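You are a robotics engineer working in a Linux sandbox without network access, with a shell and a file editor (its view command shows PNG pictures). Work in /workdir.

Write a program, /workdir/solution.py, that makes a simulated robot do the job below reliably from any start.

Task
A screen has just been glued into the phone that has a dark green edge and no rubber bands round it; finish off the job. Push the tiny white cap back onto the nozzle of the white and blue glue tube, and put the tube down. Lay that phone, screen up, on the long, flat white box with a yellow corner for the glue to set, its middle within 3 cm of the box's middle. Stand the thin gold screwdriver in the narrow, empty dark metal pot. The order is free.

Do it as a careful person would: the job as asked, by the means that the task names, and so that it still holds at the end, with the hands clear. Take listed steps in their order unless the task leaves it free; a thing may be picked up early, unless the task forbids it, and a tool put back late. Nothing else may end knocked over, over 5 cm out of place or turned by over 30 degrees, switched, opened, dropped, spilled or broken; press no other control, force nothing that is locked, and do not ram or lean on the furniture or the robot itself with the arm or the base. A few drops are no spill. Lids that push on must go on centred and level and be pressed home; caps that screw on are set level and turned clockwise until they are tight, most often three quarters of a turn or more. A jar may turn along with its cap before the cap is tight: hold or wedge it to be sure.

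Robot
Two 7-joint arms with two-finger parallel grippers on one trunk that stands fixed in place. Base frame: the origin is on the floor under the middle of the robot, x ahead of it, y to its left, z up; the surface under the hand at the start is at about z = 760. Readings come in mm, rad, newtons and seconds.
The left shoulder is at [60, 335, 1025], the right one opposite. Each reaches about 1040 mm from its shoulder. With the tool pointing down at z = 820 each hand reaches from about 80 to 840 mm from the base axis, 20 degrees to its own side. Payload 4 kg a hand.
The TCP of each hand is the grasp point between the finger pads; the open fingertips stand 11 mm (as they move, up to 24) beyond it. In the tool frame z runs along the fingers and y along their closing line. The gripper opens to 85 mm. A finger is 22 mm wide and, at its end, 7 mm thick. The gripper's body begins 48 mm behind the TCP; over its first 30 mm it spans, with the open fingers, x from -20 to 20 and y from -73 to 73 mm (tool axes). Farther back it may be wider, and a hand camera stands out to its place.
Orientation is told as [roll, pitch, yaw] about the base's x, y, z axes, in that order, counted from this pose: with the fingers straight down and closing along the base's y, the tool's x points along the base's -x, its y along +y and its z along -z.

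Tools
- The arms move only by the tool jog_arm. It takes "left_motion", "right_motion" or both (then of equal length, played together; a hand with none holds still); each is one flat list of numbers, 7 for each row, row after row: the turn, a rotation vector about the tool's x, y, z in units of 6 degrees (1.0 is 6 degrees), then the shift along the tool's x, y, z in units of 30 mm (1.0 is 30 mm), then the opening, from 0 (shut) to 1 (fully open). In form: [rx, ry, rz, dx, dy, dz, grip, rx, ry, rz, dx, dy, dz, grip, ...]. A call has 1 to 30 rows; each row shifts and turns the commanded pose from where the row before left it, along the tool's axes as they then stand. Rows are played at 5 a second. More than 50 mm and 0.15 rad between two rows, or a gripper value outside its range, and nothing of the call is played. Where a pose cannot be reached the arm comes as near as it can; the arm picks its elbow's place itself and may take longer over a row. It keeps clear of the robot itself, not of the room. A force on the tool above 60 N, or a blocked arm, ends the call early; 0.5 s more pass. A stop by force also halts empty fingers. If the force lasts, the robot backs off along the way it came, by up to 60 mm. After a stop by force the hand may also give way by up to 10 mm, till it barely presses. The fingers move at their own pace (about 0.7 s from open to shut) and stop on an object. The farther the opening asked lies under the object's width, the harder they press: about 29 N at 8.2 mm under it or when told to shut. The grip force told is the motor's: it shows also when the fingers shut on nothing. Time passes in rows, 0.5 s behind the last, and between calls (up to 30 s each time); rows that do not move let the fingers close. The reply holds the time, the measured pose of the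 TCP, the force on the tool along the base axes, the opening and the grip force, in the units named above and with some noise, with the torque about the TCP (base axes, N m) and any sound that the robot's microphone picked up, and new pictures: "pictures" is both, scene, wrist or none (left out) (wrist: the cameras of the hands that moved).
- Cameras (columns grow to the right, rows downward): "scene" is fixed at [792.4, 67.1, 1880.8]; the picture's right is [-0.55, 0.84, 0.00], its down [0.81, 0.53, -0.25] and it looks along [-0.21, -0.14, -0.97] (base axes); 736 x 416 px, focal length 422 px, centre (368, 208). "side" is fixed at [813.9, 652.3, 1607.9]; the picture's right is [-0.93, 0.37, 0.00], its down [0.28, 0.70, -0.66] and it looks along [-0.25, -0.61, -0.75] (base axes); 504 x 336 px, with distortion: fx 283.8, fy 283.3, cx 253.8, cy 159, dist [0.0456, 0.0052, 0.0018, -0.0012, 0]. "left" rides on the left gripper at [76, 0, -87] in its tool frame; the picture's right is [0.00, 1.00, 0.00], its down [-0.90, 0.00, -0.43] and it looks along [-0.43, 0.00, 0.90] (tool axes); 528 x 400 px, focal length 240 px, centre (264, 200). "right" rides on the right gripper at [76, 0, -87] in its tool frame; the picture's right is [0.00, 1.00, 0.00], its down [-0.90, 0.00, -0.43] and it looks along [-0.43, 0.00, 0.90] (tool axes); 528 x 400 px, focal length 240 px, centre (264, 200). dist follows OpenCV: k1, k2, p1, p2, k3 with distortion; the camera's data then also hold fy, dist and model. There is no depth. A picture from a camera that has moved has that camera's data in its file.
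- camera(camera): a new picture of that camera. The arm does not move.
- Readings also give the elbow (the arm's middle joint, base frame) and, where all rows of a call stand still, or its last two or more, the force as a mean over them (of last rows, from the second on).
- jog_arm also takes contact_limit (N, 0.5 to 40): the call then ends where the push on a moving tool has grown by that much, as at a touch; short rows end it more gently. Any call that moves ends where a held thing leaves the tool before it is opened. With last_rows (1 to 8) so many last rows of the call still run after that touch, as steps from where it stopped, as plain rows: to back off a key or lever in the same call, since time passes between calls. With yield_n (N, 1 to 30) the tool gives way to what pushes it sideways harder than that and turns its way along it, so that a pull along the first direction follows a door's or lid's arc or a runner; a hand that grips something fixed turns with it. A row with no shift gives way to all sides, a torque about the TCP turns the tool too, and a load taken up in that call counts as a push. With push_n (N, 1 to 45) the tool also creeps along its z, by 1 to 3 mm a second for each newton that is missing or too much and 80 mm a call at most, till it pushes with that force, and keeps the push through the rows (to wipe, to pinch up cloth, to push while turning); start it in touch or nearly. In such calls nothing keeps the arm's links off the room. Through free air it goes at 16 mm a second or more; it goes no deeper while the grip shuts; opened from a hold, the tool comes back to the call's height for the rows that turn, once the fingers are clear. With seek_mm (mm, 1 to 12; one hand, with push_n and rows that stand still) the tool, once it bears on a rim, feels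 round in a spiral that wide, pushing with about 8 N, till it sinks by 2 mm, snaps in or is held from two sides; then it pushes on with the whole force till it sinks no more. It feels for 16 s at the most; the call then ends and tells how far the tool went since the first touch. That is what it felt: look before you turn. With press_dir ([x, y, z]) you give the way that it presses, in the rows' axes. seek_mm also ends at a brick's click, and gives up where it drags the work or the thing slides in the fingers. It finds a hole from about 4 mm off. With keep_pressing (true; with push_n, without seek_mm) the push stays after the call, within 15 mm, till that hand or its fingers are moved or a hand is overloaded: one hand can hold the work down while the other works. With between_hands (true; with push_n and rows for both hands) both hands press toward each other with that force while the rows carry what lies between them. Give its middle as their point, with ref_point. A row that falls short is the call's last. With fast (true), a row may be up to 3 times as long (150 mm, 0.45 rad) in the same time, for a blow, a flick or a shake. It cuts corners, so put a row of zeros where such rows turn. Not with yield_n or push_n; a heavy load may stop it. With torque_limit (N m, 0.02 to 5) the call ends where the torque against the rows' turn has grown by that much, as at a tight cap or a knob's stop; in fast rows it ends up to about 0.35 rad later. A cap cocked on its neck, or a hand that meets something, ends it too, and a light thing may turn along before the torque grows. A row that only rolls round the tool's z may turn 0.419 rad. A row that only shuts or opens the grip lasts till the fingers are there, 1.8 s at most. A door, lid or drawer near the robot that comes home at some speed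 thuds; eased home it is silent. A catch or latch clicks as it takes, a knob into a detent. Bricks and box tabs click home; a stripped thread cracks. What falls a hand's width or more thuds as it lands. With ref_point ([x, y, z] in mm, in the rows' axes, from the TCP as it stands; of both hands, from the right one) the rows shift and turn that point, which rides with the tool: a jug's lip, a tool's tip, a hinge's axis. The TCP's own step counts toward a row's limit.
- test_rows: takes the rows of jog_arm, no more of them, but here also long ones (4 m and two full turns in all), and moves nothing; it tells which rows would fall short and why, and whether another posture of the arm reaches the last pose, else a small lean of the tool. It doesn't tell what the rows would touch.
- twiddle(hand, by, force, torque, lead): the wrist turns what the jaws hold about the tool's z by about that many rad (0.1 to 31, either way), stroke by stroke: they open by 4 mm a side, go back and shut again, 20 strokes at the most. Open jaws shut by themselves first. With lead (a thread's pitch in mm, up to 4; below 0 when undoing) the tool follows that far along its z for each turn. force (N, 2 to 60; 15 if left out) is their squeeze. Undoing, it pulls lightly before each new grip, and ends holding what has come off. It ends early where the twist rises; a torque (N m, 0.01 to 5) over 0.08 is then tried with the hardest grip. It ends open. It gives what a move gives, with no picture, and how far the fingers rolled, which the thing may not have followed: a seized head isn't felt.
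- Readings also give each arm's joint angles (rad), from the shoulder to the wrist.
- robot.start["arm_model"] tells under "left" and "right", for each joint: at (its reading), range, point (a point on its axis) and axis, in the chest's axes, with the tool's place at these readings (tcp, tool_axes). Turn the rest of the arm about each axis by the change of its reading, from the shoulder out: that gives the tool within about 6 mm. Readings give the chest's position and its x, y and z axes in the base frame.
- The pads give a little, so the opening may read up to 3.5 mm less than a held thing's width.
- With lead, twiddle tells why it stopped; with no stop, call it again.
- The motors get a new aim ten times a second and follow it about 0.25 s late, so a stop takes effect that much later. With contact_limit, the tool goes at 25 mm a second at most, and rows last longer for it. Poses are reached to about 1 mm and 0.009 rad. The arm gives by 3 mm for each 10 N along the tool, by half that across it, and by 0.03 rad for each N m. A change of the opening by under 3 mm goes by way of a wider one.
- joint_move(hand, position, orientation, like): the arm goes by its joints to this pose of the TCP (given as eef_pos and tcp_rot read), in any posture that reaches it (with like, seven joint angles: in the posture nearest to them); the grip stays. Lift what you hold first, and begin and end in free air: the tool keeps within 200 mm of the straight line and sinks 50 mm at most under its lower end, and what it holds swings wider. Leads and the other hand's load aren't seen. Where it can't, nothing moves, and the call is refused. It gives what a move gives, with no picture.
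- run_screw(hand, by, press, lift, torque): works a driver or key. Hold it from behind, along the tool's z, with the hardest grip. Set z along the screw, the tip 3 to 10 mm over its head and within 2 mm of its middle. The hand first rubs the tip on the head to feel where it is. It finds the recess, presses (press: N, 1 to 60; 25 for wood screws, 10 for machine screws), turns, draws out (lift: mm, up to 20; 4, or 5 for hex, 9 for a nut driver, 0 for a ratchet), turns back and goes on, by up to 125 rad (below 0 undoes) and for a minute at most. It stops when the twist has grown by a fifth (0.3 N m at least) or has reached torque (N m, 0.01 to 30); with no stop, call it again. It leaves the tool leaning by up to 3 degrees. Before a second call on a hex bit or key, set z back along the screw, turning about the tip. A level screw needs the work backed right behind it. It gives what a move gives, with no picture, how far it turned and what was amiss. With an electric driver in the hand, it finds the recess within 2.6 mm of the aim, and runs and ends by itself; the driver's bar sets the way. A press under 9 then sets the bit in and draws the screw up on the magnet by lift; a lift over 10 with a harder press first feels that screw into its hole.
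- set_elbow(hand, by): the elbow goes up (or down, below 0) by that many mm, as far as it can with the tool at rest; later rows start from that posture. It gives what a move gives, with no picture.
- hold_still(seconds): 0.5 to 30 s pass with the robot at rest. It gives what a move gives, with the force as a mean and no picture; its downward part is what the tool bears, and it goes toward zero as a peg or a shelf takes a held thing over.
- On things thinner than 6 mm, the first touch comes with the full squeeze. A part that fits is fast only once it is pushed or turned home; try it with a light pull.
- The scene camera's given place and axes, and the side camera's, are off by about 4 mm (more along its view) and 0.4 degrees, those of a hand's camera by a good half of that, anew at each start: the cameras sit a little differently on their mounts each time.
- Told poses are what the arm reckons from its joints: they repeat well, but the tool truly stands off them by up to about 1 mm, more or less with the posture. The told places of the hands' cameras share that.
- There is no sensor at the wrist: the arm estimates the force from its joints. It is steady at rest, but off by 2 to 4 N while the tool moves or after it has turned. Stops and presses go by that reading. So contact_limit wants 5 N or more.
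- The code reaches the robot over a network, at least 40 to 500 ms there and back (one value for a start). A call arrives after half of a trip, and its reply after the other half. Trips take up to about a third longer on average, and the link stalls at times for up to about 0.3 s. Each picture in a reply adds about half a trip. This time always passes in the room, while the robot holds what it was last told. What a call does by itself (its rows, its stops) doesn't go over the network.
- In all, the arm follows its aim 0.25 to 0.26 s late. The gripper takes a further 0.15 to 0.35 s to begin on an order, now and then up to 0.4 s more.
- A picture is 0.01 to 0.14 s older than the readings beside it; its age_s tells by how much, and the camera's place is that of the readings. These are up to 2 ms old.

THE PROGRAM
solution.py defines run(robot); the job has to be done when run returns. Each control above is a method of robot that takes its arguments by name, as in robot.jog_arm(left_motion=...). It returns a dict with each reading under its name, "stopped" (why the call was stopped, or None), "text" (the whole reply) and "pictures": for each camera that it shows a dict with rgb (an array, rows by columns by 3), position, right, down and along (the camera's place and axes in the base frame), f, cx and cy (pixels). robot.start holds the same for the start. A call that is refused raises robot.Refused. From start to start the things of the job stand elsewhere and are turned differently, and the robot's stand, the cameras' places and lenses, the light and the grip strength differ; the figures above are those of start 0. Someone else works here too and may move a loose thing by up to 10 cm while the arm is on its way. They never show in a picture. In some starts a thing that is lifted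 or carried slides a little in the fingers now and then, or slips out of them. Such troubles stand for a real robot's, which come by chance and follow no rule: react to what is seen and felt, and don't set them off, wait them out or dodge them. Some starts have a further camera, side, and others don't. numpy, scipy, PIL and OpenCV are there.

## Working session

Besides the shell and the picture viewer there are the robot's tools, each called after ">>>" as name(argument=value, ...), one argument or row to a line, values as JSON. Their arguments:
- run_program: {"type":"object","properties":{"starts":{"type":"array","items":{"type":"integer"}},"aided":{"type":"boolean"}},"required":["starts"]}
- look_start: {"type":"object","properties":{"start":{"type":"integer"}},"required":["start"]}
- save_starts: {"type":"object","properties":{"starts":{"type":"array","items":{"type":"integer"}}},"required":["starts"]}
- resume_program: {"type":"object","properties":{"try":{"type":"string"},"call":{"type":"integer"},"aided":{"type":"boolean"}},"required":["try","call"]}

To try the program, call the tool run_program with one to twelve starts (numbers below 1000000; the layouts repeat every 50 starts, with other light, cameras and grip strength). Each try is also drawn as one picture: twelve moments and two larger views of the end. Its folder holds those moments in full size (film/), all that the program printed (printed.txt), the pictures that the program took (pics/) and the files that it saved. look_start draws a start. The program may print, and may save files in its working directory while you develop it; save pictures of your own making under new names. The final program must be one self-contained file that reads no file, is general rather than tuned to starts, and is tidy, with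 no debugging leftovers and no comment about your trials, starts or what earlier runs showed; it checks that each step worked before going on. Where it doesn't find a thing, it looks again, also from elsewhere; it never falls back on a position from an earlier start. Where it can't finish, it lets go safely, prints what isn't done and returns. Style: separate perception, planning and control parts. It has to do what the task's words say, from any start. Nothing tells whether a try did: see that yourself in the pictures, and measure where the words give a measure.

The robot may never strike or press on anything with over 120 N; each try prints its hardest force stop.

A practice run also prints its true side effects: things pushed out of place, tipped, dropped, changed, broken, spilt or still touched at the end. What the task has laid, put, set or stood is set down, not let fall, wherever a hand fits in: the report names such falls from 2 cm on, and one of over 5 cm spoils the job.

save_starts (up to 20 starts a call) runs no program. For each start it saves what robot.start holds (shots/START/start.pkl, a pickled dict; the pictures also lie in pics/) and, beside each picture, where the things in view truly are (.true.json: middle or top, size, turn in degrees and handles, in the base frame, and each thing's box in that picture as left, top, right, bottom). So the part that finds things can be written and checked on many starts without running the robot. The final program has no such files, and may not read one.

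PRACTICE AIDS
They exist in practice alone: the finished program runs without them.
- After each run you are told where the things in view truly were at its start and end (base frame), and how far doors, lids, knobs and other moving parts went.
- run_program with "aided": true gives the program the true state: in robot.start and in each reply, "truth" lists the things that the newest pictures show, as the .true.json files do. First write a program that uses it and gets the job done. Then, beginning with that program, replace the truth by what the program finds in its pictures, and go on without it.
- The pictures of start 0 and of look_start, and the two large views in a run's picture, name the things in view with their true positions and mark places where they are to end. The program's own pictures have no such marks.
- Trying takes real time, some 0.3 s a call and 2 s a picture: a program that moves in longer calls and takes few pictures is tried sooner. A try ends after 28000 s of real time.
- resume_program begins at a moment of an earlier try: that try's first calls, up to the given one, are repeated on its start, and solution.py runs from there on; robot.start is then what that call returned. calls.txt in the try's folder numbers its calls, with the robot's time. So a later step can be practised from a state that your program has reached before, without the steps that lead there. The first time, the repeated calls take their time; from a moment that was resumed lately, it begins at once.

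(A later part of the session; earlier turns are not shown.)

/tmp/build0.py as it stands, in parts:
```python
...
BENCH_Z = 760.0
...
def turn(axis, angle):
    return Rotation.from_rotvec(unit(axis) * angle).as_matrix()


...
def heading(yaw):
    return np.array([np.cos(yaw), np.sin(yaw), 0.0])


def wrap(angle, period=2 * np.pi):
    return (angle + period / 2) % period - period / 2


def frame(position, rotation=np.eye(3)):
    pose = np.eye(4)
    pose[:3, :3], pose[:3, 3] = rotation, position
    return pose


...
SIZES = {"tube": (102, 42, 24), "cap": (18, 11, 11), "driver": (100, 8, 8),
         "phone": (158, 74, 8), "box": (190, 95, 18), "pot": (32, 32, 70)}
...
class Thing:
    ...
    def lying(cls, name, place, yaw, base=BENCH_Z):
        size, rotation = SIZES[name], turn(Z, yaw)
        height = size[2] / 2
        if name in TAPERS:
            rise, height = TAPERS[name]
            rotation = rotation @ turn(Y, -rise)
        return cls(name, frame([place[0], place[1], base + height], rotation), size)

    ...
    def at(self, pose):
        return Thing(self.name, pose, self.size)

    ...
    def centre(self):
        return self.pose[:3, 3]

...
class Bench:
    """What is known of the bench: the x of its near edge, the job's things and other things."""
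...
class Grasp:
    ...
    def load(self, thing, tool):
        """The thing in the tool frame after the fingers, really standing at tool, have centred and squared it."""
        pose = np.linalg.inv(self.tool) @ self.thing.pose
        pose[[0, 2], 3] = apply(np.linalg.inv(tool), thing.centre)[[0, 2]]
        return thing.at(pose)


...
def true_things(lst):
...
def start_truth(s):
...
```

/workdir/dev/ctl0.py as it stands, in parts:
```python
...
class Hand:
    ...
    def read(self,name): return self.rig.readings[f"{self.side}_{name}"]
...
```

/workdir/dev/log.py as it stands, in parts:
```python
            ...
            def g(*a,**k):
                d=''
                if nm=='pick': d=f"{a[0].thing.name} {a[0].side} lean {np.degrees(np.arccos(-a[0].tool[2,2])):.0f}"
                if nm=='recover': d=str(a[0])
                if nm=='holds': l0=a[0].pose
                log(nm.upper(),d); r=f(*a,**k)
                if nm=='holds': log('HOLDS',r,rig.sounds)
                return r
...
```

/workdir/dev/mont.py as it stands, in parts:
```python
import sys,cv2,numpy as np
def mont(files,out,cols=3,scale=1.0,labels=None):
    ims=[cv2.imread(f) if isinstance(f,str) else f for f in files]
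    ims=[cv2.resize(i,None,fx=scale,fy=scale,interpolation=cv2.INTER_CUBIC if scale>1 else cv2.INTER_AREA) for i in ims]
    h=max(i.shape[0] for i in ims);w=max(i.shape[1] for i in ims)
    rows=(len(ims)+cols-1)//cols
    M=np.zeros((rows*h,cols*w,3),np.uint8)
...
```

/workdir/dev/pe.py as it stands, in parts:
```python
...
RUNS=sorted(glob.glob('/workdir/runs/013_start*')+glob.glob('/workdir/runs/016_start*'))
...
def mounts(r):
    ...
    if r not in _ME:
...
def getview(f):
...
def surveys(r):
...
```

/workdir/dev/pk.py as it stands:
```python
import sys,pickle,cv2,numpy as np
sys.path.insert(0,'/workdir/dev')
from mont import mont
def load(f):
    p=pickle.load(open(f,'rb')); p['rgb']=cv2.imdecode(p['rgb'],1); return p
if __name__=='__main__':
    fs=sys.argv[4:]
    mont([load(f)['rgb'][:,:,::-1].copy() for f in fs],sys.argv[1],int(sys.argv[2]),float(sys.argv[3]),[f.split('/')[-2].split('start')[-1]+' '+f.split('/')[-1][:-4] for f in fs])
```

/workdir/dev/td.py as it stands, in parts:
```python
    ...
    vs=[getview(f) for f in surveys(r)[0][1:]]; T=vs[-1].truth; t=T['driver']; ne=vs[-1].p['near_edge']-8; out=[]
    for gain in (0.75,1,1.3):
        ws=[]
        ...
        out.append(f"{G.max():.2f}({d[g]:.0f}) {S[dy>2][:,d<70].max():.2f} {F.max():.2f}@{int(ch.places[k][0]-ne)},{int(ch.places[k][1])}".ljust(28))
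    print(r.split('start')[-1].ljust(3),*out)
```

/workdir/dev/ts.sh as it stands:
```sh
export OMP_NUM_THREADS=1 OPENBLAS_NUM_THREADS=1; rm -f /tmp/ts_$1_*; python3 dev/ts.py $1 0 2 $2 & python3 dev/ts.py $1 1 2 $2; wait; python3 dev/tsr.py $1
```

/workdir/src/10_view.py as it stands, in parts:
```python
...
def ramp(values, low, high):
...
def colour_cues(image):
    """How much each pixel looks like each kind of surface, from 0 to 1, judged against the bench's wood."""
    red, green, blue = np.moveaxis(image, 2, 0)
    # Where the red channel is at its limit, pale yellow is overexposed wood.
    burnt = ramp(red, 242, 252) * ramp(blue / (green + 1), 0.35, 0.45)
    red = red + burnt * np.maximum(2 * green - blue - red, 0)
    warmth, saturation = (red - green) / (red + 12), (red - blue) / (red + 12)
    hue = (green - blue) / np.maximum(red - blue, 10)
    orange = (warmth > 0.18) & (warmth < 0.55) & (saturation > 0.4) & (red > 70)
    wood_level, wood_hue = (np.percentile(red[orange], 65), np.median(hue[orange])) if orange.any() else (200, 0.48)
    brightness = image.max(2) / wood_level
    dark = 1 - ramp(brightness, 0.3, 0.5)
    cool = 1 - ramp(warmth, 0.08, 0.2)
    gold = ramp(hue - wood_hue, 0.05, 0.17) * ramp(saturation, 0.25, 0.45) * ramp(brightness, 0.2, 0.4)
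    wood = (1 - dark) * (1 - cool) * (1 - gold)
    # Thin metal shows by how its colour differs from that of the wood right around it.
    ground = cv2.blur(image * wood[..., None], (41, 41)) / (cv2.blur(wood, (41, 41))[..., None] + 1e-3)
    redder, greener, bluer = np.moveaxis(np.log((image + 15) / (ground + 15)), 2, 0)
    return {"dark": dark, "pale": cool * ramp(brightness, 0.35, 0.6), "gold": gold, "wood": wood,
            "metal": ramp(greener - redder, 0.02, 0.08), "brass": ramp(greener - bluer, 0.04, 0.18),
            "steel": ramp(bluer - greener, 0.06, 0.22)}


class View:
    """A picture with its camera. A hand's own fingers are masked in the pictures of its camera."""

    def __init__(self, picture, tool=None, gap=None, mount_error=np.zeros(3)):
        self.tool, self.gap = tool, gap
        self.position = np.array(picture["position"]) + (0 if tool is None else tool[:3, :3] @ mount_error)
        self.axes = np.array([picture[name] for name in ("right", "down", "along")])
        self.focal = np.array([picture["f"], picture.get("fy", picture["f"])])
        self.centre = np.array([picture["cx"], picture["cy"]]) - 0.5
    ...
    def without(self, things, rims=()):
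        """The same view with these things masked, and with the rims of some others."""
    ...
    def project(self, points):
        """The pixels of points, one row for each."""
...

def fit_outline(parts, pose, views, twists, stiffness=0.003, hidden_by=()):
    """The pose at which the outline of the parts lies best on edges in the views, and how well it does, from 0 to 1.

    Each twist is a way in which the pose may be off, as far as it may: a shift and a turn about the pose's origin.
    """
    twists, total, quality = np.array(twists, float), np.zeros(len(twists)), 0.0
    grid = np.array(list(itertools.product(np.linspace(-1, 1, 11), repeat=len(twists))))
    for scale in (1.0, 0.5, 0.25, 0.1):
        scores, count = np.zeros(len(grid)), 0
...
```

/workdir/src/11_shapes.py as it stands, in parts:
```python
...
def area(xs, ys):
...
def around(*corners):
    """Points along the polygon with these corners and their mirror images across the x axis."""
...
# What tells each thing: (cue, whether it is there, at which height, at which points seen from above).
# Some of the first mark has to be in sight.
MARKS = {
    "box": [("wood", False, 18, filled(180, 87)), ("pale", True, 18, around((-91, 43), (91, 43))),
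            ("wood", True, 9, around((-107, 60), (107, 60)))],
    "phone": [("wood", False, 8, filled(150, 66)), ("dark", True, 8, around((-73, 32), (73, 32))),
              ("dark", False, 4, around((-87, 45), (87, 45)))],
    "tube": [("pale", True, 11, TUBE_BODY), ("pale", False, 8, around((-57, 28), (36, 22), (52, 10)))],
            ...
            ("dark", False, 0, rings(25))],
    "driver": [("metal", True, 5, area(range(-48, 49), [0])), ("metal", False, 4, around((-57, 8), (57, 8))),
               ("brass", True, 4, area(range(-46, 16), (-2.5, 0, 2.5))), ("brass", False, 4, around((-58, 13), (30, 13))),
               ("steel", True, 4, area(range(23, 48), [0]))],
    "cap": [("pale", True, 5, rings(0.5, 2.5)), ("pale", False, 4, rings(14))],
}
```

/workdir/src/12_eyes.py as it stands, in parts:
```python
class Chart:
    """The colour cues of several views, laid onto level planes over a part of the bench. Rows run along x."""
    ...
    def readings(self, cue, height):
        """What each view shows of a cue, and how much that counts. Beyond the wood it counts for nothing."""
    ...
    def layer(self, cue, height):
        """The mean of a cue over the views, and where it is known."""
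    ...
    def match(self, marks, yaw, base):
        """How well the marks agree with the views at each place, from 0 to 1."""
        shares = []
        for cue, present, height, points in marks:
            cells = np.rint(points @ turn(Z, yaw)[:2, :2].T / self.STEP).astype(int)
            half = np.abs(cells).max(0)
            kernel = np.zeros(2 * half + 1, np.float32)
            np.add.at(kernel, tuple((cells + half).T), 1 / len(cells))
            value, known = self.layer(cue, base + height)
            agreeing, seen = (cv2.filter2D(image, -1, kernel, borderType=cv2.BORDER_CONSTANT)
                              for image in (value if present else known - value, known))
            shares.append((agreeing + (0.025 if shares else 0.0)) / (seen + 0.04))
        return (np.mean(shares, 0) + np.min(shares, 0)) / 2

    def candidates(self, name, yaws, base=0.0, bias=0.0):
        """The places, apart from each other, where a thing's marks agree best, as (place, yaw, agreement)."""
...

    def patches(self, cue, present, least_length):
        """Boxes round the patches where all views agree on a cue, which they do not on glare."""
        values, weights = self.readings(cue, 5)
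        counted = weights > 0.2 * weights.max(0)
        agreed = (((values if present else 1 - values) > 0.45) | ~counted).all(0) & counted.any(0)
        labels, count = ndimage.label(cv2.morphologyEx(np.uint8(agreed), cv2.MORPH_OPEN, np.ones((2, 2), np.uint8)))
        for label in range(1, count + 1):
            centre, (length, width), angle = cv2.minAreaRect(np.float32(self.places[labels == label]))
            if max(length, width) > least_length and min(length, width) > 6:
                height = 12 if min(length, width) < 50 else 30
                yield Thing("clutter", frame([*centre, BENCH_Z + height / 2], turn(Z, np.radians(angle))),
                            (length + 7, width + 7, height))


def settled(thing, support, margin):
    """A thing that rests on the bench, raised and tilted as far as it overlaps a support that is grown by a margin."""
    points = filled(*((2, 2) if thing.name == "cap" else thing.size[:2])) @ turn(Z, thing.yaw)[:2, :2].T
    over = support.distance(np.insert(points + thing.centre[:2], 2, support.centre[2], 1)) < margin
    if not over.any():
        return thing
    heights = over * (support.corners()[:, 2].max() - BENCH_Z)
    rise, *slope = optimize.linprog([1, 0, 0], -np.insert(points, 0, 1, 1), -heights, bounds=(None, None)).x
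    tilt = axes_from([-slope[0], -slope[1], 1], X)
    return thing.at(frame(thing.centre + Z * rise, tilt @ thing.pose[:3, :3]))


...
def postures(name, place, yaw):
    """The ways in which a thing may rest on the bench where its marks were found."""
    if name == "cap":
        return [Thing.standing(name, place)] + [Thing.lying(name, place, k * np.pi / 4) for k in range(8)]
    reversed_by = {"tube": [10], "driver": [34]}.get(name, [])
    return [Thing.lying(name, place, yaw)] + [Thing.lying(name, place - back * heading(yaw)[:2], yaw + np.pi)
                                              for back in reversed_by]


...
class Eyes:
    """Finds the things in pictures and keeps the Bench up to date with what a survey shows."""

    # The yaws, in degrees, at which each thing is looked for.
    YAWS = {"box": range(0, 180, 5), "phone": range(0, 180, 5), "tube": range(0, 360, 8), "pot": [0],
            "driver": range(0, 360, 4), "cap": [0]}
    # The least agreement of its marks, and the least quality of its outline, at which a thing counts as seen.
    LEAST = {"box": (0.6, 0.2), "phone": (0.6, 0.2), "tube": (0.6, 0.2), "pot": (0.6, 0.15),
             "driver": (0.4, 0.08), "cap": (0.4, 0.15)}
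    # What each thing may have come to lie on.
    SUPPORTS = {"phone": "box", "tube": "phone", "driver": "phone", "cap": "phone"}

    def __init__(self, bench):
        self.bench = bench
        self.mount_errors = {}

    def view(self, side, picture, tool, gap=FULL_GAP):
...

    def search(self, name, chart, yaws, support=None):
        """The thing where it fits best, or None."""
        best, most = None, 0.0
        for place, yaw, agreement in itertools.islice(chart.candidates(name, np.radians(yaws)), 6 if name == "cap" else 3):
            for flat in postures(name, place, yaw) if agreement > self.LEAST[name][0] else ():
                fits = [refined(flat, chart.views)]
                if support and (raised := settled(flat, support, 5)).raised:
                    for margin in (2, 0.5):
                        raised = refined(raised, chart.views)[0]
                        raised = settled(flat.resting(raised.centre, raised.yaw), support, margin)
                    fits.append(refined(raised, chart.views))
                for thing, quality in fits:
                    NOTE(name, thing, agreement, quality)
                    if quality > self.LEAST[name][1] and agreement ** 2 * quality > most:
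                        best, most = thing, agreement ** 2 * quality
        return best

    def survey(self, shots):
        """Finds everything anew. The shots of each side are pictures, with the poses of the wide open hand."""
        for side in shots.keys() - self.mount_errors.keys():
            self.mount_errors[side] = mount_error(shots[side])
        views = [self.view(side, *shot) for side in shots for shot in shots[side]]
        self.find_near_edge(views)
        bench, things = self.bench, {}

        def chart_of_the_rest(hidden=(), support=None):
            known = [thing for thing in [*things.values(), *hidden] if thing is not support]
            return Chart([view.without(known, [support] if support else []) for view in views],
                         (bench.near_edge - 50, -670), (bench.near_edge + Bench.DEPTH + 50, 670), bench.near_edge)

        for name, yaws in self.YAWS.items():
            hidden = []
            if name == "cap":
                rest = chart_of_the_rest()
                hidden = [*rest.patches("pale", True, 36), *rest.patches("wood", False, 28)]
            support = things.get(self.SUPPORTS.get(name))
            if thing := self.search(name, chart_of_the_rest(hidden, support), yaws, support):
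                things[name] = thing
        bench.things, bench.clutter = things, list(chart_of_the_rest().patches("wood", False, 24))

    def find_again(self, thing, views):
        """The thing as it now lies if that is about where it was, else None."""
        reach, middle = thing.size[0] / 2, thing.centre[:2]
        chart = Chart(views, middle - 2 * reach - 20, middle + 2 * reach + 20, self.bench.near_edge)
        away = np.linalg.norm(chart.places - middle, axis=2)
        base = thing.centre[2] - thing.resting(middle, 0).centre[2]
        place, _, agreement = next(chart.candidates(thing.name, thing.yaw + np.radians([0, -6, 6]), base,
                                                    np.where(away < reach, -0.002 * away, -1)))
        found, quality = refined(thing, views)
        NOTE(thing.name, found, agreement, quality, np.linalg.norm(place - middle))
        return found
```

```bash
cd /workdir; python3 - <<'E'
f='src/12_eyes.py'; s=open(f).read()
s=s.replace('''(agreeing + (0.025 if shares else 0.0)) / (seen + 0.04)''','''(agreeing + 0.02) / (seen + 0.04) if shares else agreeing / np.maximum(seen, 0.55)''')
open(f,'w').write(s)
f='src/11_shapes.py'; s=open(f).read()
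s=s.replace("# Some of the first mark has to be in sight.","# Half of the first mark has to be in sight.")
open(f,'w').write(s)
f='dev/td.py'; s=open(f).read()
s=s.replace("    print(r.split","    y=yaws[np.where(dy<0.3,S[:,g[0],g[1]],0).argmax()]; out.append(str([round(float(ch.match([m],y,0)[g]),2) for m in MARKS['driver']]))\n    print(r.split").replace("(0.75,1,1.3)","(1.3,1)")
open(f,'w').write(s)
E
export OMP_NUM_THREADS=1 OPENBLAS_NUM_THREADS=1; python3 dev/td.py 0 > /tmp/o0 & python3 dev/td.py 1 > /tmp/o1; wait; cat /tmp/o0 /tmp/o1
```

```text
11  0.68(2) 0.60 0.66@118,-670   0.69(2) 0.61 0.65@122,-666   [0.84, 0.9, 0.59, 0.78, 0.96]
15  0.67(1) 0.58 0.65@122,-668   0.68(1) 0.59 0.66@124,-666   [0.86, 0.95, 0.54, 0.97, 0.82]
23  0.59(1) 0.55 0.65@122,-670   0.76(1) 0.62 0.65@122,-670   [0.72, 0.98, 0.75, 0.9, 0.75]
34  0.74(5) 0.61 0.66@122,-668   0.75(5) 0.62 0.66@122,-668   [0.81, 0.99, 0.67, 0.92, 0.91]
5   0.80(0) 0.44 0.66@124,-666   0.80(0) 0.44 0.66@122,-668   [0.84, 0.97, 0.75, 0.89, 0.92]
8   0.66(3) 0.38 0.64@242,-610   0.71(3) 0.35 0.64@242,-610   [0.72, 0.98, 0.66, 0.96, 0.64]
10  0.72(3) 0.61 0.65@152,-668   0.72(3) 0.61 0.65@152,-668   [0.75, 0.96, 0.6, 0.98, 0.95]
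13  0.74(1) 0.48 0.65@122,-668   0.76(2) 0.42 0.65@122,-668   [0.73, 0.99, 0.71, 0.91, 0.85]
17  0.62(2) 0.50 0.67@122,-668   0.62(2) 0.49 0.66@122,-668   [0.75, 0.97, 0.45, 0.93, 0.93]
19  0.72(13) 0.60 0.66@122,-668  0.76(3) 0.61 0.66@122,-668   [0.74, 0.99, 0.77, 0.8, 0.74]
20  0.71(1) 0.62 0.65@126,-666   0.76(4) 0.64 0.64@126,-666   [0.72, 1.0, 0.71, 0.95, 0.73]
24  0.76(2) 0.52 0.66@124,-666   0.75(2) 0.52 0.66@124,-666   [0.83, 0.96, 0.68, 0.95, 0.77]
14  0.79(2) 0.38 0.64@148,-666   0.80(2) 0.36 0.64@148,-666   [0.74, 0.99, 0.79, 0.99, 0.82]
21  0.61(0) 0.46 0.64@114,-668   0.66(4) 0.48 0.65@114,-668   [0.62, 0.91, 0.57, 0.97, 0.69]
27  0.76(1) 0.46 0.66@124,-668   0.77(1) 0.40 0.66@124,-668   [0.8, 0.99, 0.71, 0.95, 0.79]
4   0.64(0) 0.40 0.66@122,-670   0.73(2) 0.43 0.65@120,-668   [0.7, 1.0, 0.85, 1.0, 0.65]
7   0.67(26) 0.59 0.64@120,-660  0.68(27) 0.61 0.66@118,-670  [0.78, 0.96, 0.55, 0.73, 0.78]
9   0.67(1) 0.44 0.68@134,-458   0.67(1) 0.44 0.67@134,-456   [0.63, 0.91, 0.56, 0.89, 0.96]
12  0.54(4) 0.39 0.65@152,-668   0.56(4) 0.40 0.65@152,-668   [0.87, 0.95, 0.34, 0.99, 0.76]
16  0.79(4) 0.55 0.65@246,-618   0.80(4) 0.54 0.64@246,-618   [0.87, 0.99, 0.74, 0.94, 0.92]
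18  0.68(1) 0.53 0.65@122,-668   0.77(1) 0.44 0.65@122,-668   [0.72, 0.9, 0.78, 1.0, 0.79]
2   0.63(3) 0.47 0.65@118,-670   0.74(3) 0.42 0.65@122,-668   [0.67, 0.9, 0.77, 0.97, 0.79]
22  0.72(4) 0.37 0.64@244,-612   0.72(6) 0.37 0.64@244,-612   [0.78, 0.94, 0.65, 0.97, 0.7]
6   0.77(1) 0.50 0.65@150,-668   0.79(1) 0.48 0.65@150,-670   [0.82, 0.93, 0.74, 0.95, 0.83]
```

```bash
cd /workdir; cat > dev/td.py <<'E'
"""driver margins: td.py part"""
exec(open('/workdir/dev/pe.py').read())
cv2.setNumThreads(1)
core=("metal", True, 4, area(range(-48, 49), [0])); ring=("metal", False, 4, around((-57, 8), (57, 8)))
V=[[core,ring,("brass", True, 4, area(range(-46, 16), (-3,3))),("steel", True, 4, area(range(23, 48), [0])),("brass", False, 4, area(range(24, 50), (-3,3)))],
   [core,ring,("brass", True, 4, area(range(-46, 16), (-3,3))),("steel", True, 4, area(range(23, 48), [0])),("brass", False, 4, area(range(24, 50), (-3,3))),("steel", False, 4, around((-57,4),(18,4),(22,7),(57,7)))],
   [core,("metal", False, 4, area(range(-50,51),[8])),("metal", False, 4, area(range(-50,51),[-8])),("brass", True, 4, area(range(-46, 16), (-3,3))),("steel", True, 4, area(range(23, 48), [0])),("brass", False, 4, area(range(24, 50), (-3,3))),("pale", False, 4, area(range(-46,16),(-3,3)))]]
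def shares(ch,marks,yaw):
    out=[]
    for cue, present, height, points in marks:
        cells = np.rint(points @ turn(Z, yaw)[:2, :2].T / 2).astype(int); half = np.abs(cells).max(0)
        kernel = np.zeros(2 * half + 1, np.float32); np.add.at(kernel, tuple((cells + half).T), 1 / len(cells))
        value, known = ch.layer(cue, height)
        a, seen = (cv2.filter2D(image, -1, kernel, borderType=cv2.BORDER_CONSTANT) for image in (value if present else known - value, known))
        out.append((a + 0.02) / (seen + 0.04) if out else a / np.maximum(seen, 0.55))
    return np.array(out)
for r in RUNS[int(sys.argv[1])::2]:
    vs=[getview(f) for f in surveys(r)[0][1:]]; T=vs[-1].truth; t=T['driver']; ne=vs[-1].p['near_edge']-8; out=[]
    for gain in (1,1.3):
        ws=[]
        for v in vs:
            p=dict(v.p); p['rgb']=np.uint8((p['rgb']*np.float32(gain)).clip(0,255)); ws.append(View(p,v.tool,v.gap,mounts(r)[p['camera']]).without([T[k] for k in('box','phone','tube','pot')]))
        ch=Chart(ws,(ne-50,-670),(ne+322,670),ne); yaws=np.radians(range(0,360,4)); d=np.linalg.norm(ch.places-t.centre[:2],axis=2); dy=np.abs(wrap(yaws-t.yaw))
        for marks in V:
            S=[[],[]]
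            for y in yaws:
                sh=shares(ch,marks,y); S[0].append((sh.mean(0)+sh.min(0))/2); S[1].append(np.prod(sh.clip(0,1),0)**0.3)
            for s in S:
                s=np.array(s)*ch.on_wood; F=s.max(0)*(d>70); k=np.unravel_index(F.argmax(),F.shape); G=s[dy<0.3].max(0)*(d<30); g=np.unravel_index(G.argmax(),G.shape)
                out.append((G.max(),d[g],s[dy>2][:,d<70].max(),F.max(),ch.places[k][0]-ne,ch.places[k][1]))
    np.save(f"/tmp/td_{r.split('start')[-1]}.npy",np.reshape(out,(2,-1,6)))
E
cat > dev/tdr.py <<'E'
import numpy as np,glob
fs=sorted(glob.glob('/tmp/td_*.npy')); A=np.array([np.load(f) for f in fs]); N=np.array([f[8:-4] for f in fs]); np.set_printoptions(precision=2,suppress=True,linewidth=200)
for v in range(A.shape[2]):
  for g in range(2):
    a=A[:,g,v]; m=a[:,0]-a[:,3]; o=np.argsort(m)[:3]
    print(v//2,'prod' if v%2 else 'mm',g,'true',np.sort(a[:,0])[[0,1,12]],'off',np.sort(a[:,1])[-2:],'rev margin',np.sort(a[:,0]-a[:,2])[:2],'false',np.sort(a[:,3])[[12,-1]],'margin',m[o],N[o],a[o,4:].astype(int).tolist())
E
export OMP_NUM_THREADS=1 OPENBLAS_NUM_THREADS=1; python3 dev/td.py 0 & python3 dev/td.py 1; wait; python3 dev/tdr.py
```

```text
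0 mm 0 true [0.59 0.65 0.75] off [ 6.32 13.45] rev margin [0.11 0.13] false [0.67 0.68] margin [-0.07 -0.01  0.01] ['12' '17' '9'] [[154, -670], [124, -670], [130, -460]]
0 mm 1 true [0.57 0.58 0.73] off [11.18 13.45] rev margin [0.1  0.11] false [0.67 0.7 ] margin [-0.1  -0.08 -0.04] ['23' '12' '4'] [[122, -670], [152, -666], [122, -670]]
0 prod 0 true [0.65 0.7  0.75] off [3.61 6.08] rev margin [0.11 0.13] false [0.66 0.72] margin [-0.    0.02  0.03] ['12' '9' '21'] [[156, -670], [128, -452], [114, -666]]
0 prod 1 true [0.62 0.62 0.73] off [3.61 6.08] rev margin [0.11 0.13] false [0.66 0.72] margin [-0.05 -0.04 -0.03] ['21' '23' '12'] [[114, -664], [126, -646], [156, -670]]
1 mm 0 true [0.6  0.66 0.76] off [ 6.32 13.45] rev margin [0.11 0.13] false [0.64 0.67] margin [-0.04  0.02  0.03] ['12' '17' '9'] [[154, -670], [122, -668], [134, -452]]
1 mm 1 true [0.59 0.59 0.74] off [11.18 13.45] rev margin [0.09 0.11] false [0.65 0.69] margin [-0.06 -0.05  0.  ] ['23' '12' '4'] [[120, -668], [154, -670], [120, -668]]
1 prod 0 true [0.64 0.68 0.74] off [3.61 6.08] rev margin [0.12 0.15] false [0.57 0.64] margin [0.08 0.08 0.1 ] ['12' '9' '22'] [[160, -670], [128, -452], [116, -44]]
1 prod 1 true [0.61 0.61 0.71] off [3.61 6.08] rev margin [0.11 0.15] false [0.58 0.64] margin [0.03 0.04 0.05] ['21' '23' '12'] [[112, -664], [124, -654], [160, -670]]
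2 mm 0 true [0.61 0.67 0.76] off [ 6.32 13.45] rev margin [0.1  0.12] false [0.65 0.71] margin [-0.01  0.01  0.03] ['12' '9' '17'] [[128, -578], [134, -452], [128, -634]]
2 mm 1 true [0.59 0.6  0.74] off [11.18 13.45] rev margin [0.07 0.1 ] false [0.65 0.71] margin [-0.07 -0.02 -0.01] ['23' '12' '2'] [[128, -630], [128, -578], [128, -628]]
2 prod 0 true [0.62 0.66 0.73] off [3.61 6.08] rev margin [0.12 0.13] false [0.59 0.69] margin [0.03 0.07 0.09] ['9' '2' '12'] [[130, -452], [124, -648], [120, -568]]
2 prod 1 true [0.58 0.58 0.71] off [3.61 6.08] rev margin [0.11 0.12] false [0.6  0.69] margin [-0.02 -0.02  0.01] ['2' '23' '9'] [[124, -648], [124, -650], [134, -452]]
```

```bash
cd /workdir; python3 - <<'E'
f='src/11_shapes.py'; s=open(f).read()
a=s.index('    "driver": [("metal"'); b=s.index('    "cap": [("pale"')
s=s[:a]+'''    "driver": [("metal", True, 4, area(range(-48, 49), [0])), ("metal", False, 4, around((-57, 8), (57, 8))),
               ("brass", True, 4, area(range(-46, 16), (-3, 3))), ("brass", False, 4, area(range(24, 50), (-3, 3))),
               ("steel", True, 4, area(range(23, 48), [0])),
               ("steel", False, 4, around((-57, 4), (18, 4), (22, 7), (57, 7)))],
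'''+s[b:]
open(f,'w').write(s)
f='src/12_eyes.py'; s=open(f).read()
s=s.replace("return (np.mean(shares, 0) + np.min(shares, 0)) / 2","return np.prod(np.maximum(shares, 0), 0) ** (2 / len(shares))")
s=s.replace("def patches(self, cue, present, least_length):","def patches(self, cue, present, least_length, least_width):").replace("min(length, width) > 6:","min(length, width) > least_width:")
s=s.replace('''            if name == "cap":
                rest = chart_of_the_rest()
                hidden = [*rest.patches("pale", True, 36), *rest.patches("wood", False, 28)]
''','''            if name in ("driver", "cap"):
                rest = chart_of_the_rest()
                hidden = [*rest.patches("pale", True, 36, 7), *rest.patches("wood", False, 28, 20)]
''').replace('patches("wood", False, 24)','patches("wood", False, 24, 6)')
s=s.replace('"driver": (0.4, 0.08), "cap": (0.4, 0.15)','"driver": (0.35, 0.08), "cap": (0.35, 0.15)').replace("(0.6, 0.2)","(0.45, 0.2)").replace("(0.6, 0.15)","(0.45, 0.15)")
s=s.replace('''    reversed_by = {"tube": [10], "driver": [34]}.get(name, [])
    return [Thing.lying(name, place, yaw)] + [Thing.lying(name, place - back * heading(yaw)[:2], yaw + np.pi)
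                                              for back in reversed_by]
''','''    reversed_too = [Thing.lying(name, place - 10 * heading(yaw)[:2], yaw + np.pi)] if name == "tube" else []
    return [Thing.lying(name, place, yaw)] + reversed_too
''')
open(f,'w').write(s)
E
sh dev/ts.sh first; sh dev/ts.sh first 1.3
```

```text
24 surveys; time 10.1 edge [-4, -2, 0, 4, 6, 8, 12]
tube 24 err [ 1.   0.4  0.  -0.4] [1.2 1.  0.  0.3] true min/med [0.89 0.37] [0.93 0.43] false [(0.79, 0.19, '15/000', [811, -656, 768]), (0.76, 0.21, '18/000', [758, -655, 768])]
cap 23 err [0.2 0.3 0.  0. ] [0.8 0.9 0.  0. ] true min/med [0.51 0.27] [0.76 0.36] false [(0.52, 0.39, '7/000_', [657, -123, 765]), (0.97, 0.61, '17/000', [701, -499, 765])]
    BAD 1 17/000 [  21. -299.   -4.] 0 up01
driver 21 err [0.6 0.  0.  0. ] [1.1 2.1 0.  0.9] true min/med [0.61 0.18] [0.71 0.24] false [(0.54, 0.43, '17/000', [708, -522, 764]), (0.55, 0.43, '16/000', [758, -472, 764])]
    BAD 3 17/000 [  63. -562.    0.] 89 up00; 20/000 [ 2. 10.  0.] 1 up00; 12/000 [  58. -696.    0.] -101 up00
phone 24 err [ 0.2  0.   0.  -0.1] [1.  1.  0.  0.1] true min/med [0.75 0.35] [0.95 0.47] false [(0.68, 0.27, '2/000_', [884, 122, 764]), (0.72, 0.31, '23/000', [891, 72, 764])]
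box 23 err [0.8 0.1 0.  0.1] [1.2 0.8 0.  0.3] true min/med [0.78 0.29] [0.94 0.39] false [(0.69, 0.26, '4/000_', [791, 381, 769]), (0.75, 0.24, '10/000', [763, 307, 769])]
    BAD 1 13/000 [4. 4. 0.] 0 up00
pot 24 err [ 0.6 -0.5  0.   0. ] [1.3 1.1 0.  0. ] true min/med [0.67 0.26] [0.81 0.35] false [(0.56, 0.22, '12/000', [620, -377, 795]), (0.58, 0.22, '6/000_', [618, -376, 795])]
Counter({'watch': 24, 'brush': 21, 'parts': 19})
24 surveys; time 11.1 edge [-4, -2, 0, 2, 4, 6, 8, 12]
tube 24 err [ 1.1  0.4  0.  -0.5] [1.2 1.  0.  0.5] true min/med [0.85 0.3 ] [0.91 0.41] false [(0.76, 0.21, '18/000', [759, -654, 768]), (0.79, 0.2, '15/000', [811, -656, 768])]
cap 21 err [0.2 0.3 0.  0. ] [0.8 0.9 0.  0. ] true min/med [0.59 0.28] [0.79 0.36] false [(0.97, 0.63, '4/000_', [700, -495, 765]), (0.97, 0.63, '17/000', [701, -499, 765])]
    BAD 3 17/000 [  21. -299.   -4.] 0 up01; 4/000_ [  20. -295.   -4.] 0 up01; 12/000 [  26. -293.   -4.] 0 up01
driver 16 err [0.6 0.3 0.  0.1] [1.1 2.2 0.  1. ] true min/med [0.56 0.17] [0.69 0.23] false [(0.53, 0.45, '17/000', [708, -522, 764]), (0.55, 0.43, '16/000', [755, -472, 764])]
    BAD 8 8/000_ [  98. -567.    0.] -10 up00; 17/000 [  63. -562.    0.] 89 up00; 19/000 [-110. -374.    0.] -86 up00; 20/000 [ 2. 10.  0.] -2 up00; 21/000 [  66. -503.    0.] -23 up00; 4/000_ [ 126. -578.    0.] -172 up00; 12/000 [  58. -697.    0.] -102 up00; 2/000_ [  53. -538.    0.] 11 up00
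phone 24 err [ 0.2  0.   0.  -0. ] [1.1 1.  0.  0.1] true min/med [0.74 0.36] [0.95 0.48] false [(0.67, 0.29, '2/000_', [884, 122, 764]), (0.72, 0.32, '23/000', [891, 72, 764])]
box 23 err [0.9 0.1 0.  0.2] [1.2 0.8 0.  0.3] true min/med [0.83 0.28] [0.94 0.38] false [(0.78, 0.22, '2/000_', [861, 451, 769]), (0.78, 0.25, '4/000_', [789, 381, 769])]
    BAD 1 13/000 [4. 3. 0.] 0 up00
pot 24 err [ 0.5 -0.5  0.   0. ] [1.3 1.  0.  0. ] true min/med [0.65 0.26] [0.8  0.36] false [(0.56, 0.23, '12/000', [620, -377, 795]), (0.58, 0.23, '6/000_', [618, -376, 795])]
11/000 [756 646] [38 19]; 11/000 [790 643] [42 57]; 23/000 [805 649] [33 27]; 23/000 [844 645] [40 55]; 7/000_ [ 655 -512] [270 322]; 7/000_ [ 538 -464] [68 22]; 7/000_ [ 584 -461] [44 49]; 7/000_ [701 640] [47 31]; 7/000_ [738 640] [45 58]; 9/000_ [785 645] [28 46]; Counter({'watch': 24, 'brush': 21, 'parts': 20, None: 10})
```

```bash
cd /workdir; python3 - <<'E'
f='src/12_eyes.py'; s=open(f).read()
a=s.index('    def patches('); b=s.index('def settled(')
s=s[:a]+'''    def clutter(self, least_length):
        """Boxes round the patches where the wood is covered in all views, which it is not by glare."""
        wood, weights = self.readings("wood", 5)
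        counted = weights > 0.2 * weights.max(0)
        covered = ((ndimage.minimum_filter(wood, (1, 3, 3)) < 0.5) | ~counted).all(0) & counted.any(0)
        labels, count = ndimage.label(covered)
        for label in range(1, count + 1):
            centre, extents, angle = cv2.minAreaRect(np.float32(self.places[labels == label]))
            if max(extents) > least_length and min(extents) > 8 or min(extents) > 26:
                height = 12 if min(extents) < 50 else 30
                yield Thing("clutter", frame([*centre, BENCH_Z + height / 2], turn(Z, np.radians(angle))),
                            (extents[0] + 2, extents[1] + 2, height))


'''+s[b:]
a=s.index('            hidden = []\n'); b=s.index('            support = things.get')
s=s[:a]+'''            hidden = list(chart_of_the_rest().clutter(SIZES[name][0] + 22)) if name in ("driver", "cap") else []
'''+s[b:]
s=s.replace('patches("wood", False, 24, 6)','clutter(24)').replace("agreement ** 2 * quality","agreement ** 3 * quality")
open(f,'w').write(s)
f='src/10_view.py'; s=open(f).read()
s=s.replace("stiffness=0.003","stiffness=0.01"); open(f,'w').write(s)
E
sh dev/ts.sh first; sh dev/ts.sh first 1.3; python3 - <<'E'
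exec(open('/workdir/dev/pe.py').read())
P=[]
for s in range(35):
    l,o=start_truth(s); T=true_things(l)[0]
    P.append([*(T[k].centre[:2]-[o[0],0] if k in T else [np.nan]*2 for k in('driver','pot','phone','box'))])
P=np.array(P); print(np.nanmin(P,0).round().tolist(),np.nanmax(P,0).round().tolist())
E
```

```text
24 surveys; time 10.0 edge [-4, -2, 0, 4, 6, 8, 12]
tube 24 err [ 1.   0.4  0.  -0.5] [1.2 1.  0.  0.3] true min/med [0.89 0.37] [0.93 0.43] false [(0.79, 0.19, '15/000', [811, -656, 768]), (0.76, 0.21, '18/000', [759, -655, 768])]
cap 23 err [0.1 0.3 0.  0. ] [0.8 0.8 0.  0. ] true min/med [0.51 0.27] [0.76 0.36] false [(0.66, 0.22, '20/000', [674, 132, 765]), (0.52, 0.39, '7/000_', [659, -123, 765])]
    BAD 1 20/000 [ 44. 332.  -4.] 0 up01
driver 23 err [0.4 0.1 0.  0.1] [0.9 2.  0.  1. ] true min/med [0.49 0.17] [0.7  0.22] false [(0.6, 0.15, '22/000', [567, -632, 764]), (0.43, 0.37, '34/000', [889, -435, 764])]
    BAD 1 34/000 [  51. -240.    0.] 115 up00
phone 24 err [ 0.2  0.1  0.  -0. ] [1.  1.  0.  0.1] true min/med [0.75 0.35] [0.95 0.47] false [(0.68, 0.27, '2/000_', [884, 122, 764]), (0.72, 0.31, '23/000', [891, 72, 764])]
box 23 err [0.8 0.1 0.  0.1] [1.2 0.8 0.  0.3] true min/med [0.78 0.29] [0.94 0.39] false [(0.75, 0.22, '2/000_', [866, 453, 769]), (0.75, 0.24, '10/000', [768, 307, 769])]
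    BAD 1 13/000 [4. 3. 0.] 0 up00
pot 24 err [ 0.6 -0.5  0.   0. ] [1.3 1.  0.  0. ] true min/med [0.67 0.26] [0.81 0.35] false [(0.56, 0.22, '12/000', [620, -377, 795]), (0.58, 0.22, '6/000_', [618, -376, 795])]
34/000 [ 881 -274] [ 60 208]; 5/000_ [ 832 -439] [204  12]; 18/000 [ 676 -126] [11 52]; Counter({'watch': 24, 'parts': 19, 'brush': 6, None: 3})
24 surveys; time 10.2 edge [-4, -2, 0, 2, 4, 6, 8, 12]
tube 24 err [ 1.   0.4  0.  -0.6] [1.2 1.  0.  0.5] true min/med [0.85 0.29] [0.91 0.41] false [(0.76, 0.21, '18/000', [759, -655, 768]), (0.79, 0.2, '15/000', [811, -656, 768])]
cap 23 err [0.2 0.3 0.  0. ] [0.8 0.8 0.  0. ] true min/med [0.59 0.28] [0.79 0.36] false [(0.82, 0.16, '27/000', [834, 117, 769]), (0.74, 0.2, '20/000', [674, 132, 765])]
    BAD 1 20/000 [ 44. 332.  -4.] 0 up01
driver 22 err [0.6 0.3 0.  0.2] [1.  2.  0.  0.9] true min/med [0.46 0.17] [0.7  0.23] false [(0.61, 0.16, '22/000', [567, -633, 764]), (0.41, 0.37, '34/000', [892, -314, 764])]
    BAD 2 23/000 [ 26. 443.   0.] 81 up00; 20/000 [ 2. 10.  0.] -2 up00
phone 24 err [ 0.2  0.1  0.  -0. ] [1.1 1.  0.  0.1] true min/med [0.74 0.36] [0.95 0.48] false [(0.67, 0.29, '2/000_', [884, 122, 764]), (0.72, 0.32, '23/000', [891, 72, 764])]
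box 23 err [0.9 0.2 0.  0.2] [1.2 0.8 0.  0.3] true min/med [0.83 0.28] [0.94 0.38] false [(0.78, 0.22, '2/000_', [867, 454, 769]), (0.78, 0.25, '4/000_', [793, 381, 769])]
    BAD 1 13/000 [4. 3. 0.] 1 up00
pot 24 err [ 0.6 -0.5  0.   0. ] [1.4 1.1 0.  0. ] true min/med [0.65 0.26] [0.8  0.36] false [(0.56, 0.23, '12/000', [620, -377, 795]), (0.58, 0.23, '6/000_', [618, -376, 795])]
11/000 [755 645] [36 18]; 11/000 [788 642] [43 53]; 23/000 [803 644] [42 26]; 23/000 [842 642] [37 56]; 23/000 [ 867 -121] [32 42]; 23/000 [881 609] [36 14]; 5/000_ [ 832 -438] [202  12]; 7/000_ [ 653 -485] [372 266]; 7/000_ [ 537 -456] [32 82]; 7/000_ [ 548 -513] [16 32]; 7/000_ [699 638] [46 30]; 7/000_ [738 638] [43 58]; 7/000_ [ 745 -312] [40 23]; 7/000_ [ 774 -281] [28 16]; 7/000_ [778 620] [98 16]; 9/000_ [756 645] [32 20]; 9/000_ [790 645] [33 46]; 18/000 [ 677 -126] [12 54]; Counter({'watch': 24, 'parts': 19, None: 18, 'brush': 6})
[[529.0, -213.0], [539.0, -516.0], [567.0, -74.0], [592.0, 134.0]] [[771.0, 226.0], [787.0, -26.0], [787.0, 295.0], [781.0, 496.0]]
```

```bash
cd /workdir; python3 - <<'E'
f='src/12_eyes.py'; s=open(f).read()
a=s.index('    def clutter('); b=s.index('def settled(')
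s=s[:a]+'''    def patches(self, spread):
        """The patches where the wood is covered in all views, as glare does not do, each with its box.

        A spread over 1 bridges small gaps.
        """
        wood, weights = self.readings("wood", 5)
        counted = weights > 0.2 * weights.max(0)
        covered = ((ndimage.minimum_filter(wood, (1, spread, spread)) < 0.5) | ~counted).all(0) & counted.any(0)
        labels, count = ndimage.label(covered & ndimage.binary_erosion(self.on_wood, iterations=4))
        for label in range(1, count + 1):
            centre, extents, angle = cv2.minAreaRect(np.float32(self.places[labels == label]))
            height = 12 if min(extents) < 50 else 30
            yield labels == label, Thing("clutter", frame([*centre, BENCH_Z + height / 2], turn(Z, np.radians(angle))),
                                         (extents[0] + 5, extents[1] + 5, height))

    def larger_than(self, size):
        """The places that are covered by something clearly larger than this."""
        cells = [cells for cells, box in self.patches(3) if max(box.size) > size[0] + 27 or min(box.size[:2]) > size[1] + 24]
        return ndimage.binary_dilation(np.any([*cells, np.zeros_like(self.on_wood)], 0), iterations=3)


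'''+s[b:]
a=s.index('        def chart_of_the_rest('); b=s.index('    def find_again')
s=s[:a]+'''        def chart_of_the_rest(support=None):
            known = [thing for thing in things.values() if thing is not support]
            return Chart([view.without(known, [support] if support else []) for view in views],
                         (bench.near_edge - 50, -670), (bench.near_edge + Bench.DEPTH + 50, 670), bench.near_edge)

        for name, yaws in self.YAWS.items():
            barred = chart_of_the_rest().larger_than(SIZES[name]) if name in ("driver", "cap") else 0
            support = things.get(self.SUPPORTS.get(name))
            if thing := self.search(name, chart_of_the_rest(support), yaws, barred, support):
                things[name] = thing
        bench.things = things
        bench.clutter = [box for _, box in chart_of_the_rest().patches(1) if max(box.size) > 28 and min(box.size) > 10]

'''+s[b:]
s=s.replace("def search(self, name, chart, yaws, support=None):","def search(self, name, chart, yaws, barred, support):")
s=s.replace('''        for place, yaw, agreement in itertools.islice(chart.candidates(name, np.radians(yaws)), 6 if name == "cap" else 3):
''','''        candidates = chart.candidates(name, np.radians(yaws), bias=-1.0 * barred)
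        for place, yaw, agreement in itertools.islice(candidates, 6 if name == "cap" else 3):
''')
open(f,'w').write(s)
f='src/10_view.py'; s=open(f).read()
a=s.index('    return {"dark": dark'); b=s.index('class View')
s=s[:a]+'''    steel = ramp(bluer - greener, 0.06, 0.22)
    return {"dark": dark, "pale": np.maximum(cool, steel) * ramp(brightness, 0.35, 0.6), "gold": gold, "wood": wood,
            "metal": ramp(greener - redder, 0.02, 0.08), "brass": ramp(greener - bluer, 0.04, 0.18), "steel": steel}


'''+s[b:]
open(f,'w').write(s)
E
sh dev/ts.sh first; sh dev/ts.sh first 1.3
```

```text
24 surveys; time 11.1 edge [-4, -2, 0, 4, 6, 8, 12]
tube 24 err [ 0.9  0.4  0.  -0.5] [1.2 1.  0.  0.3] true min/med [0.86 0.37] [0.9  0.43] false [(0.69, 0.18, '7/000_', [671, -670, 768]), (0.69, 0.21, '18/000', [758, -655, 768])]
cap 23 err [0.1 0.3 0.  0. ] [0.7 0.9 0.  0. ] true min/med [0.88 0.28] [0.92 0.36] false [(0.8, 0.39, '22/000', [711, -73, 765]), (0.86, 0.43, '24/000', [843, -533, 765])]
    BAD 1 24/000 [ 163. -333.   -4.] 0 up01
driver 24 err [0.6 0.1 0.  0.1] [1.  2.  0.  0.9] true min/med [0.61 0.18] [0.71 0.23] false [(0.51, 0.32, '6/000_', [650, -570, 764]), (0.61, 0.24, '9/000_', [700, -449, 764])]
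phone 24 err [ 0.2  0.1  0.  -0. ] [1.  1.  0.  0.1] true min/med [0.75 0.35] [0.95 0.47] false [(0.68, 0.27, '2/000_', [884, 122, 764]), (0.72, 0.31, '23/000', [891, 72, 764])]
box 24 err [0.9 0.1 0.  0.1] [1.2 0.7 0.  0.3] true min/med [0.82 0.29] [0.94 0.39] false [(0.76, 0.22, '2/000_', [864, 452, 769]), (0.76, 0.24, '10/000', [767, 307, 769])]
pot 24 err [ 0.6 -0.5  0.   0. ] [1.3 1.  0.  0. ] true min/med [0.67 0.26] [0.81 0.35] false [(0.56, 0.22, '12/000', [620, -377, 795]), (0.58, 0.22, '6/000_', [618, -376, 795])]
Counter({'watch': 24, 'brush': 22, 'parts': 20})
24 surveys; time 10.5 edge [-4, -2, 0, 2, 4, 6, 8, 12]
tube 24 err [ 1.   0.4  0.  -0.5] [1.2 1.  0.  0.5] true min/med [0.81 0.29] [0.88 0.41] false [(0.67, 0.21, '17/000', [762, -656, 768]), (0.69, 0.21, '18/000', [758, -655, 768])]
cap 23 err [0.1 0.4 0.  0. ] [0.7 0.8 0.  0. ] true min/med [0.89 0.28] [0.93 0.36] false [(0.8, 0.35, '22/000', [710, -80, 765]), (0.85, 0.43, '24/000', [843, -533, 765])]
    BAD 1 24/000 [ 163. -333.   -4.] 0 up01
driver 22 err [0.6 0.4 0.  0.3] [1.  1.8 0.  0.9] true min/med [0.56 0.17] [0.69 0.24] false [(0.61, 0.23, '9/000_', [696, -448, 764]), (0.51, 0.32, '6/000_', [650, -570, 764])]
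    BAD 2 20/000 [ 2. 10.  0.] -2 up00; 12/000 [  51. -695.    0.] -115 up00
phone 24 err [ 0.2  0.1  0.  -0. ] [1.1 1.  0.  0.1] true min/med [0.74 0.36] [0.95 0.48] false [(0.67, 0.29, '2/000_', [884, 122, 764]), (0.72, 0.32, '23/000', [891, 72, 764])]
box 23 err [0.9 0.2 0.  0.2] [1.2 0.8 0.  0.3] true min/med [0.87 0.28] [0.95 0.38] false [(0.78, 0.22, '2/000_', [867, 454, 769]), (0.78, 0.25, '4/000_', [792, 381, 769])]
    BAD 1 13/000 [4. 4. 0.] 0 up00
pot 24 err [ 0.6 -0.5  0.   0. ] [1.4 1.1 0.  0. ] true min/med [0.65 0.26] [0.8  0.36] false [(0.56, 0.23, '12/000', [620, -377, 795]), (0.58, 0.23, '6/000_', [618, -376, 795])]
11/000 [755 645] [34 16]; 11/000 [789 641] [41 48]; 23/000 [803 647] [31 25]; 23/000 [839 642] [35 48]; 17/000 [639 378] [39 11]; 7/000_ [ 537 -465] [65 19]; 7/000_ [ 548 -514] [14 31]; 7/000_ [ 580 -462] [41 46]; 7/000_ [ 689 -506] [309 181]; 7/000_ [699 638] [45 29]; 7/000_ [738 637] [42 54]; 9/000_ [788 644] [28 43]; Counter({'watch': 24, 'brush': 22, 'parts': 21, None: 12})
```

```bash
cd /workdir; cat > /tmp/v6.py <<'E'
exec(open('/workdir/dev/pe.py').read())
ims=[];L=[]
for s,c in [(24,(843,-533,765)),(22,(711,-73,765)),(9,(700,-449,764))]:
    r=[r for r in RUNS if r.endswith(f'start{s}')][0]
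    vs=[getview(f) for f in surveys(r)[0][1:]]; c=np.array(c)
    vs.sort(key=lambda v:np.linalg.norm(v.position-c))
    for v in vs[:4]:
        u=v.project(c)[0]; im=cv2.getRectSubPix(v.p['rgb'][:,:,::-1].copy(),(140,90),(float(u[0]),float(u[1])))
        im=cv2.resize(im,None,fx=3,fy=3,interpolation=cv2.INTER_CUBIC); cv2.circle(im,(210,135),22,(0,255,0),1); ims.append(im); L.append(v.name[:6])
mont(ims,'/tmp/a.png',4,1,L)
E
python3 /tmp/v6.py
```

```text
(no output)
```

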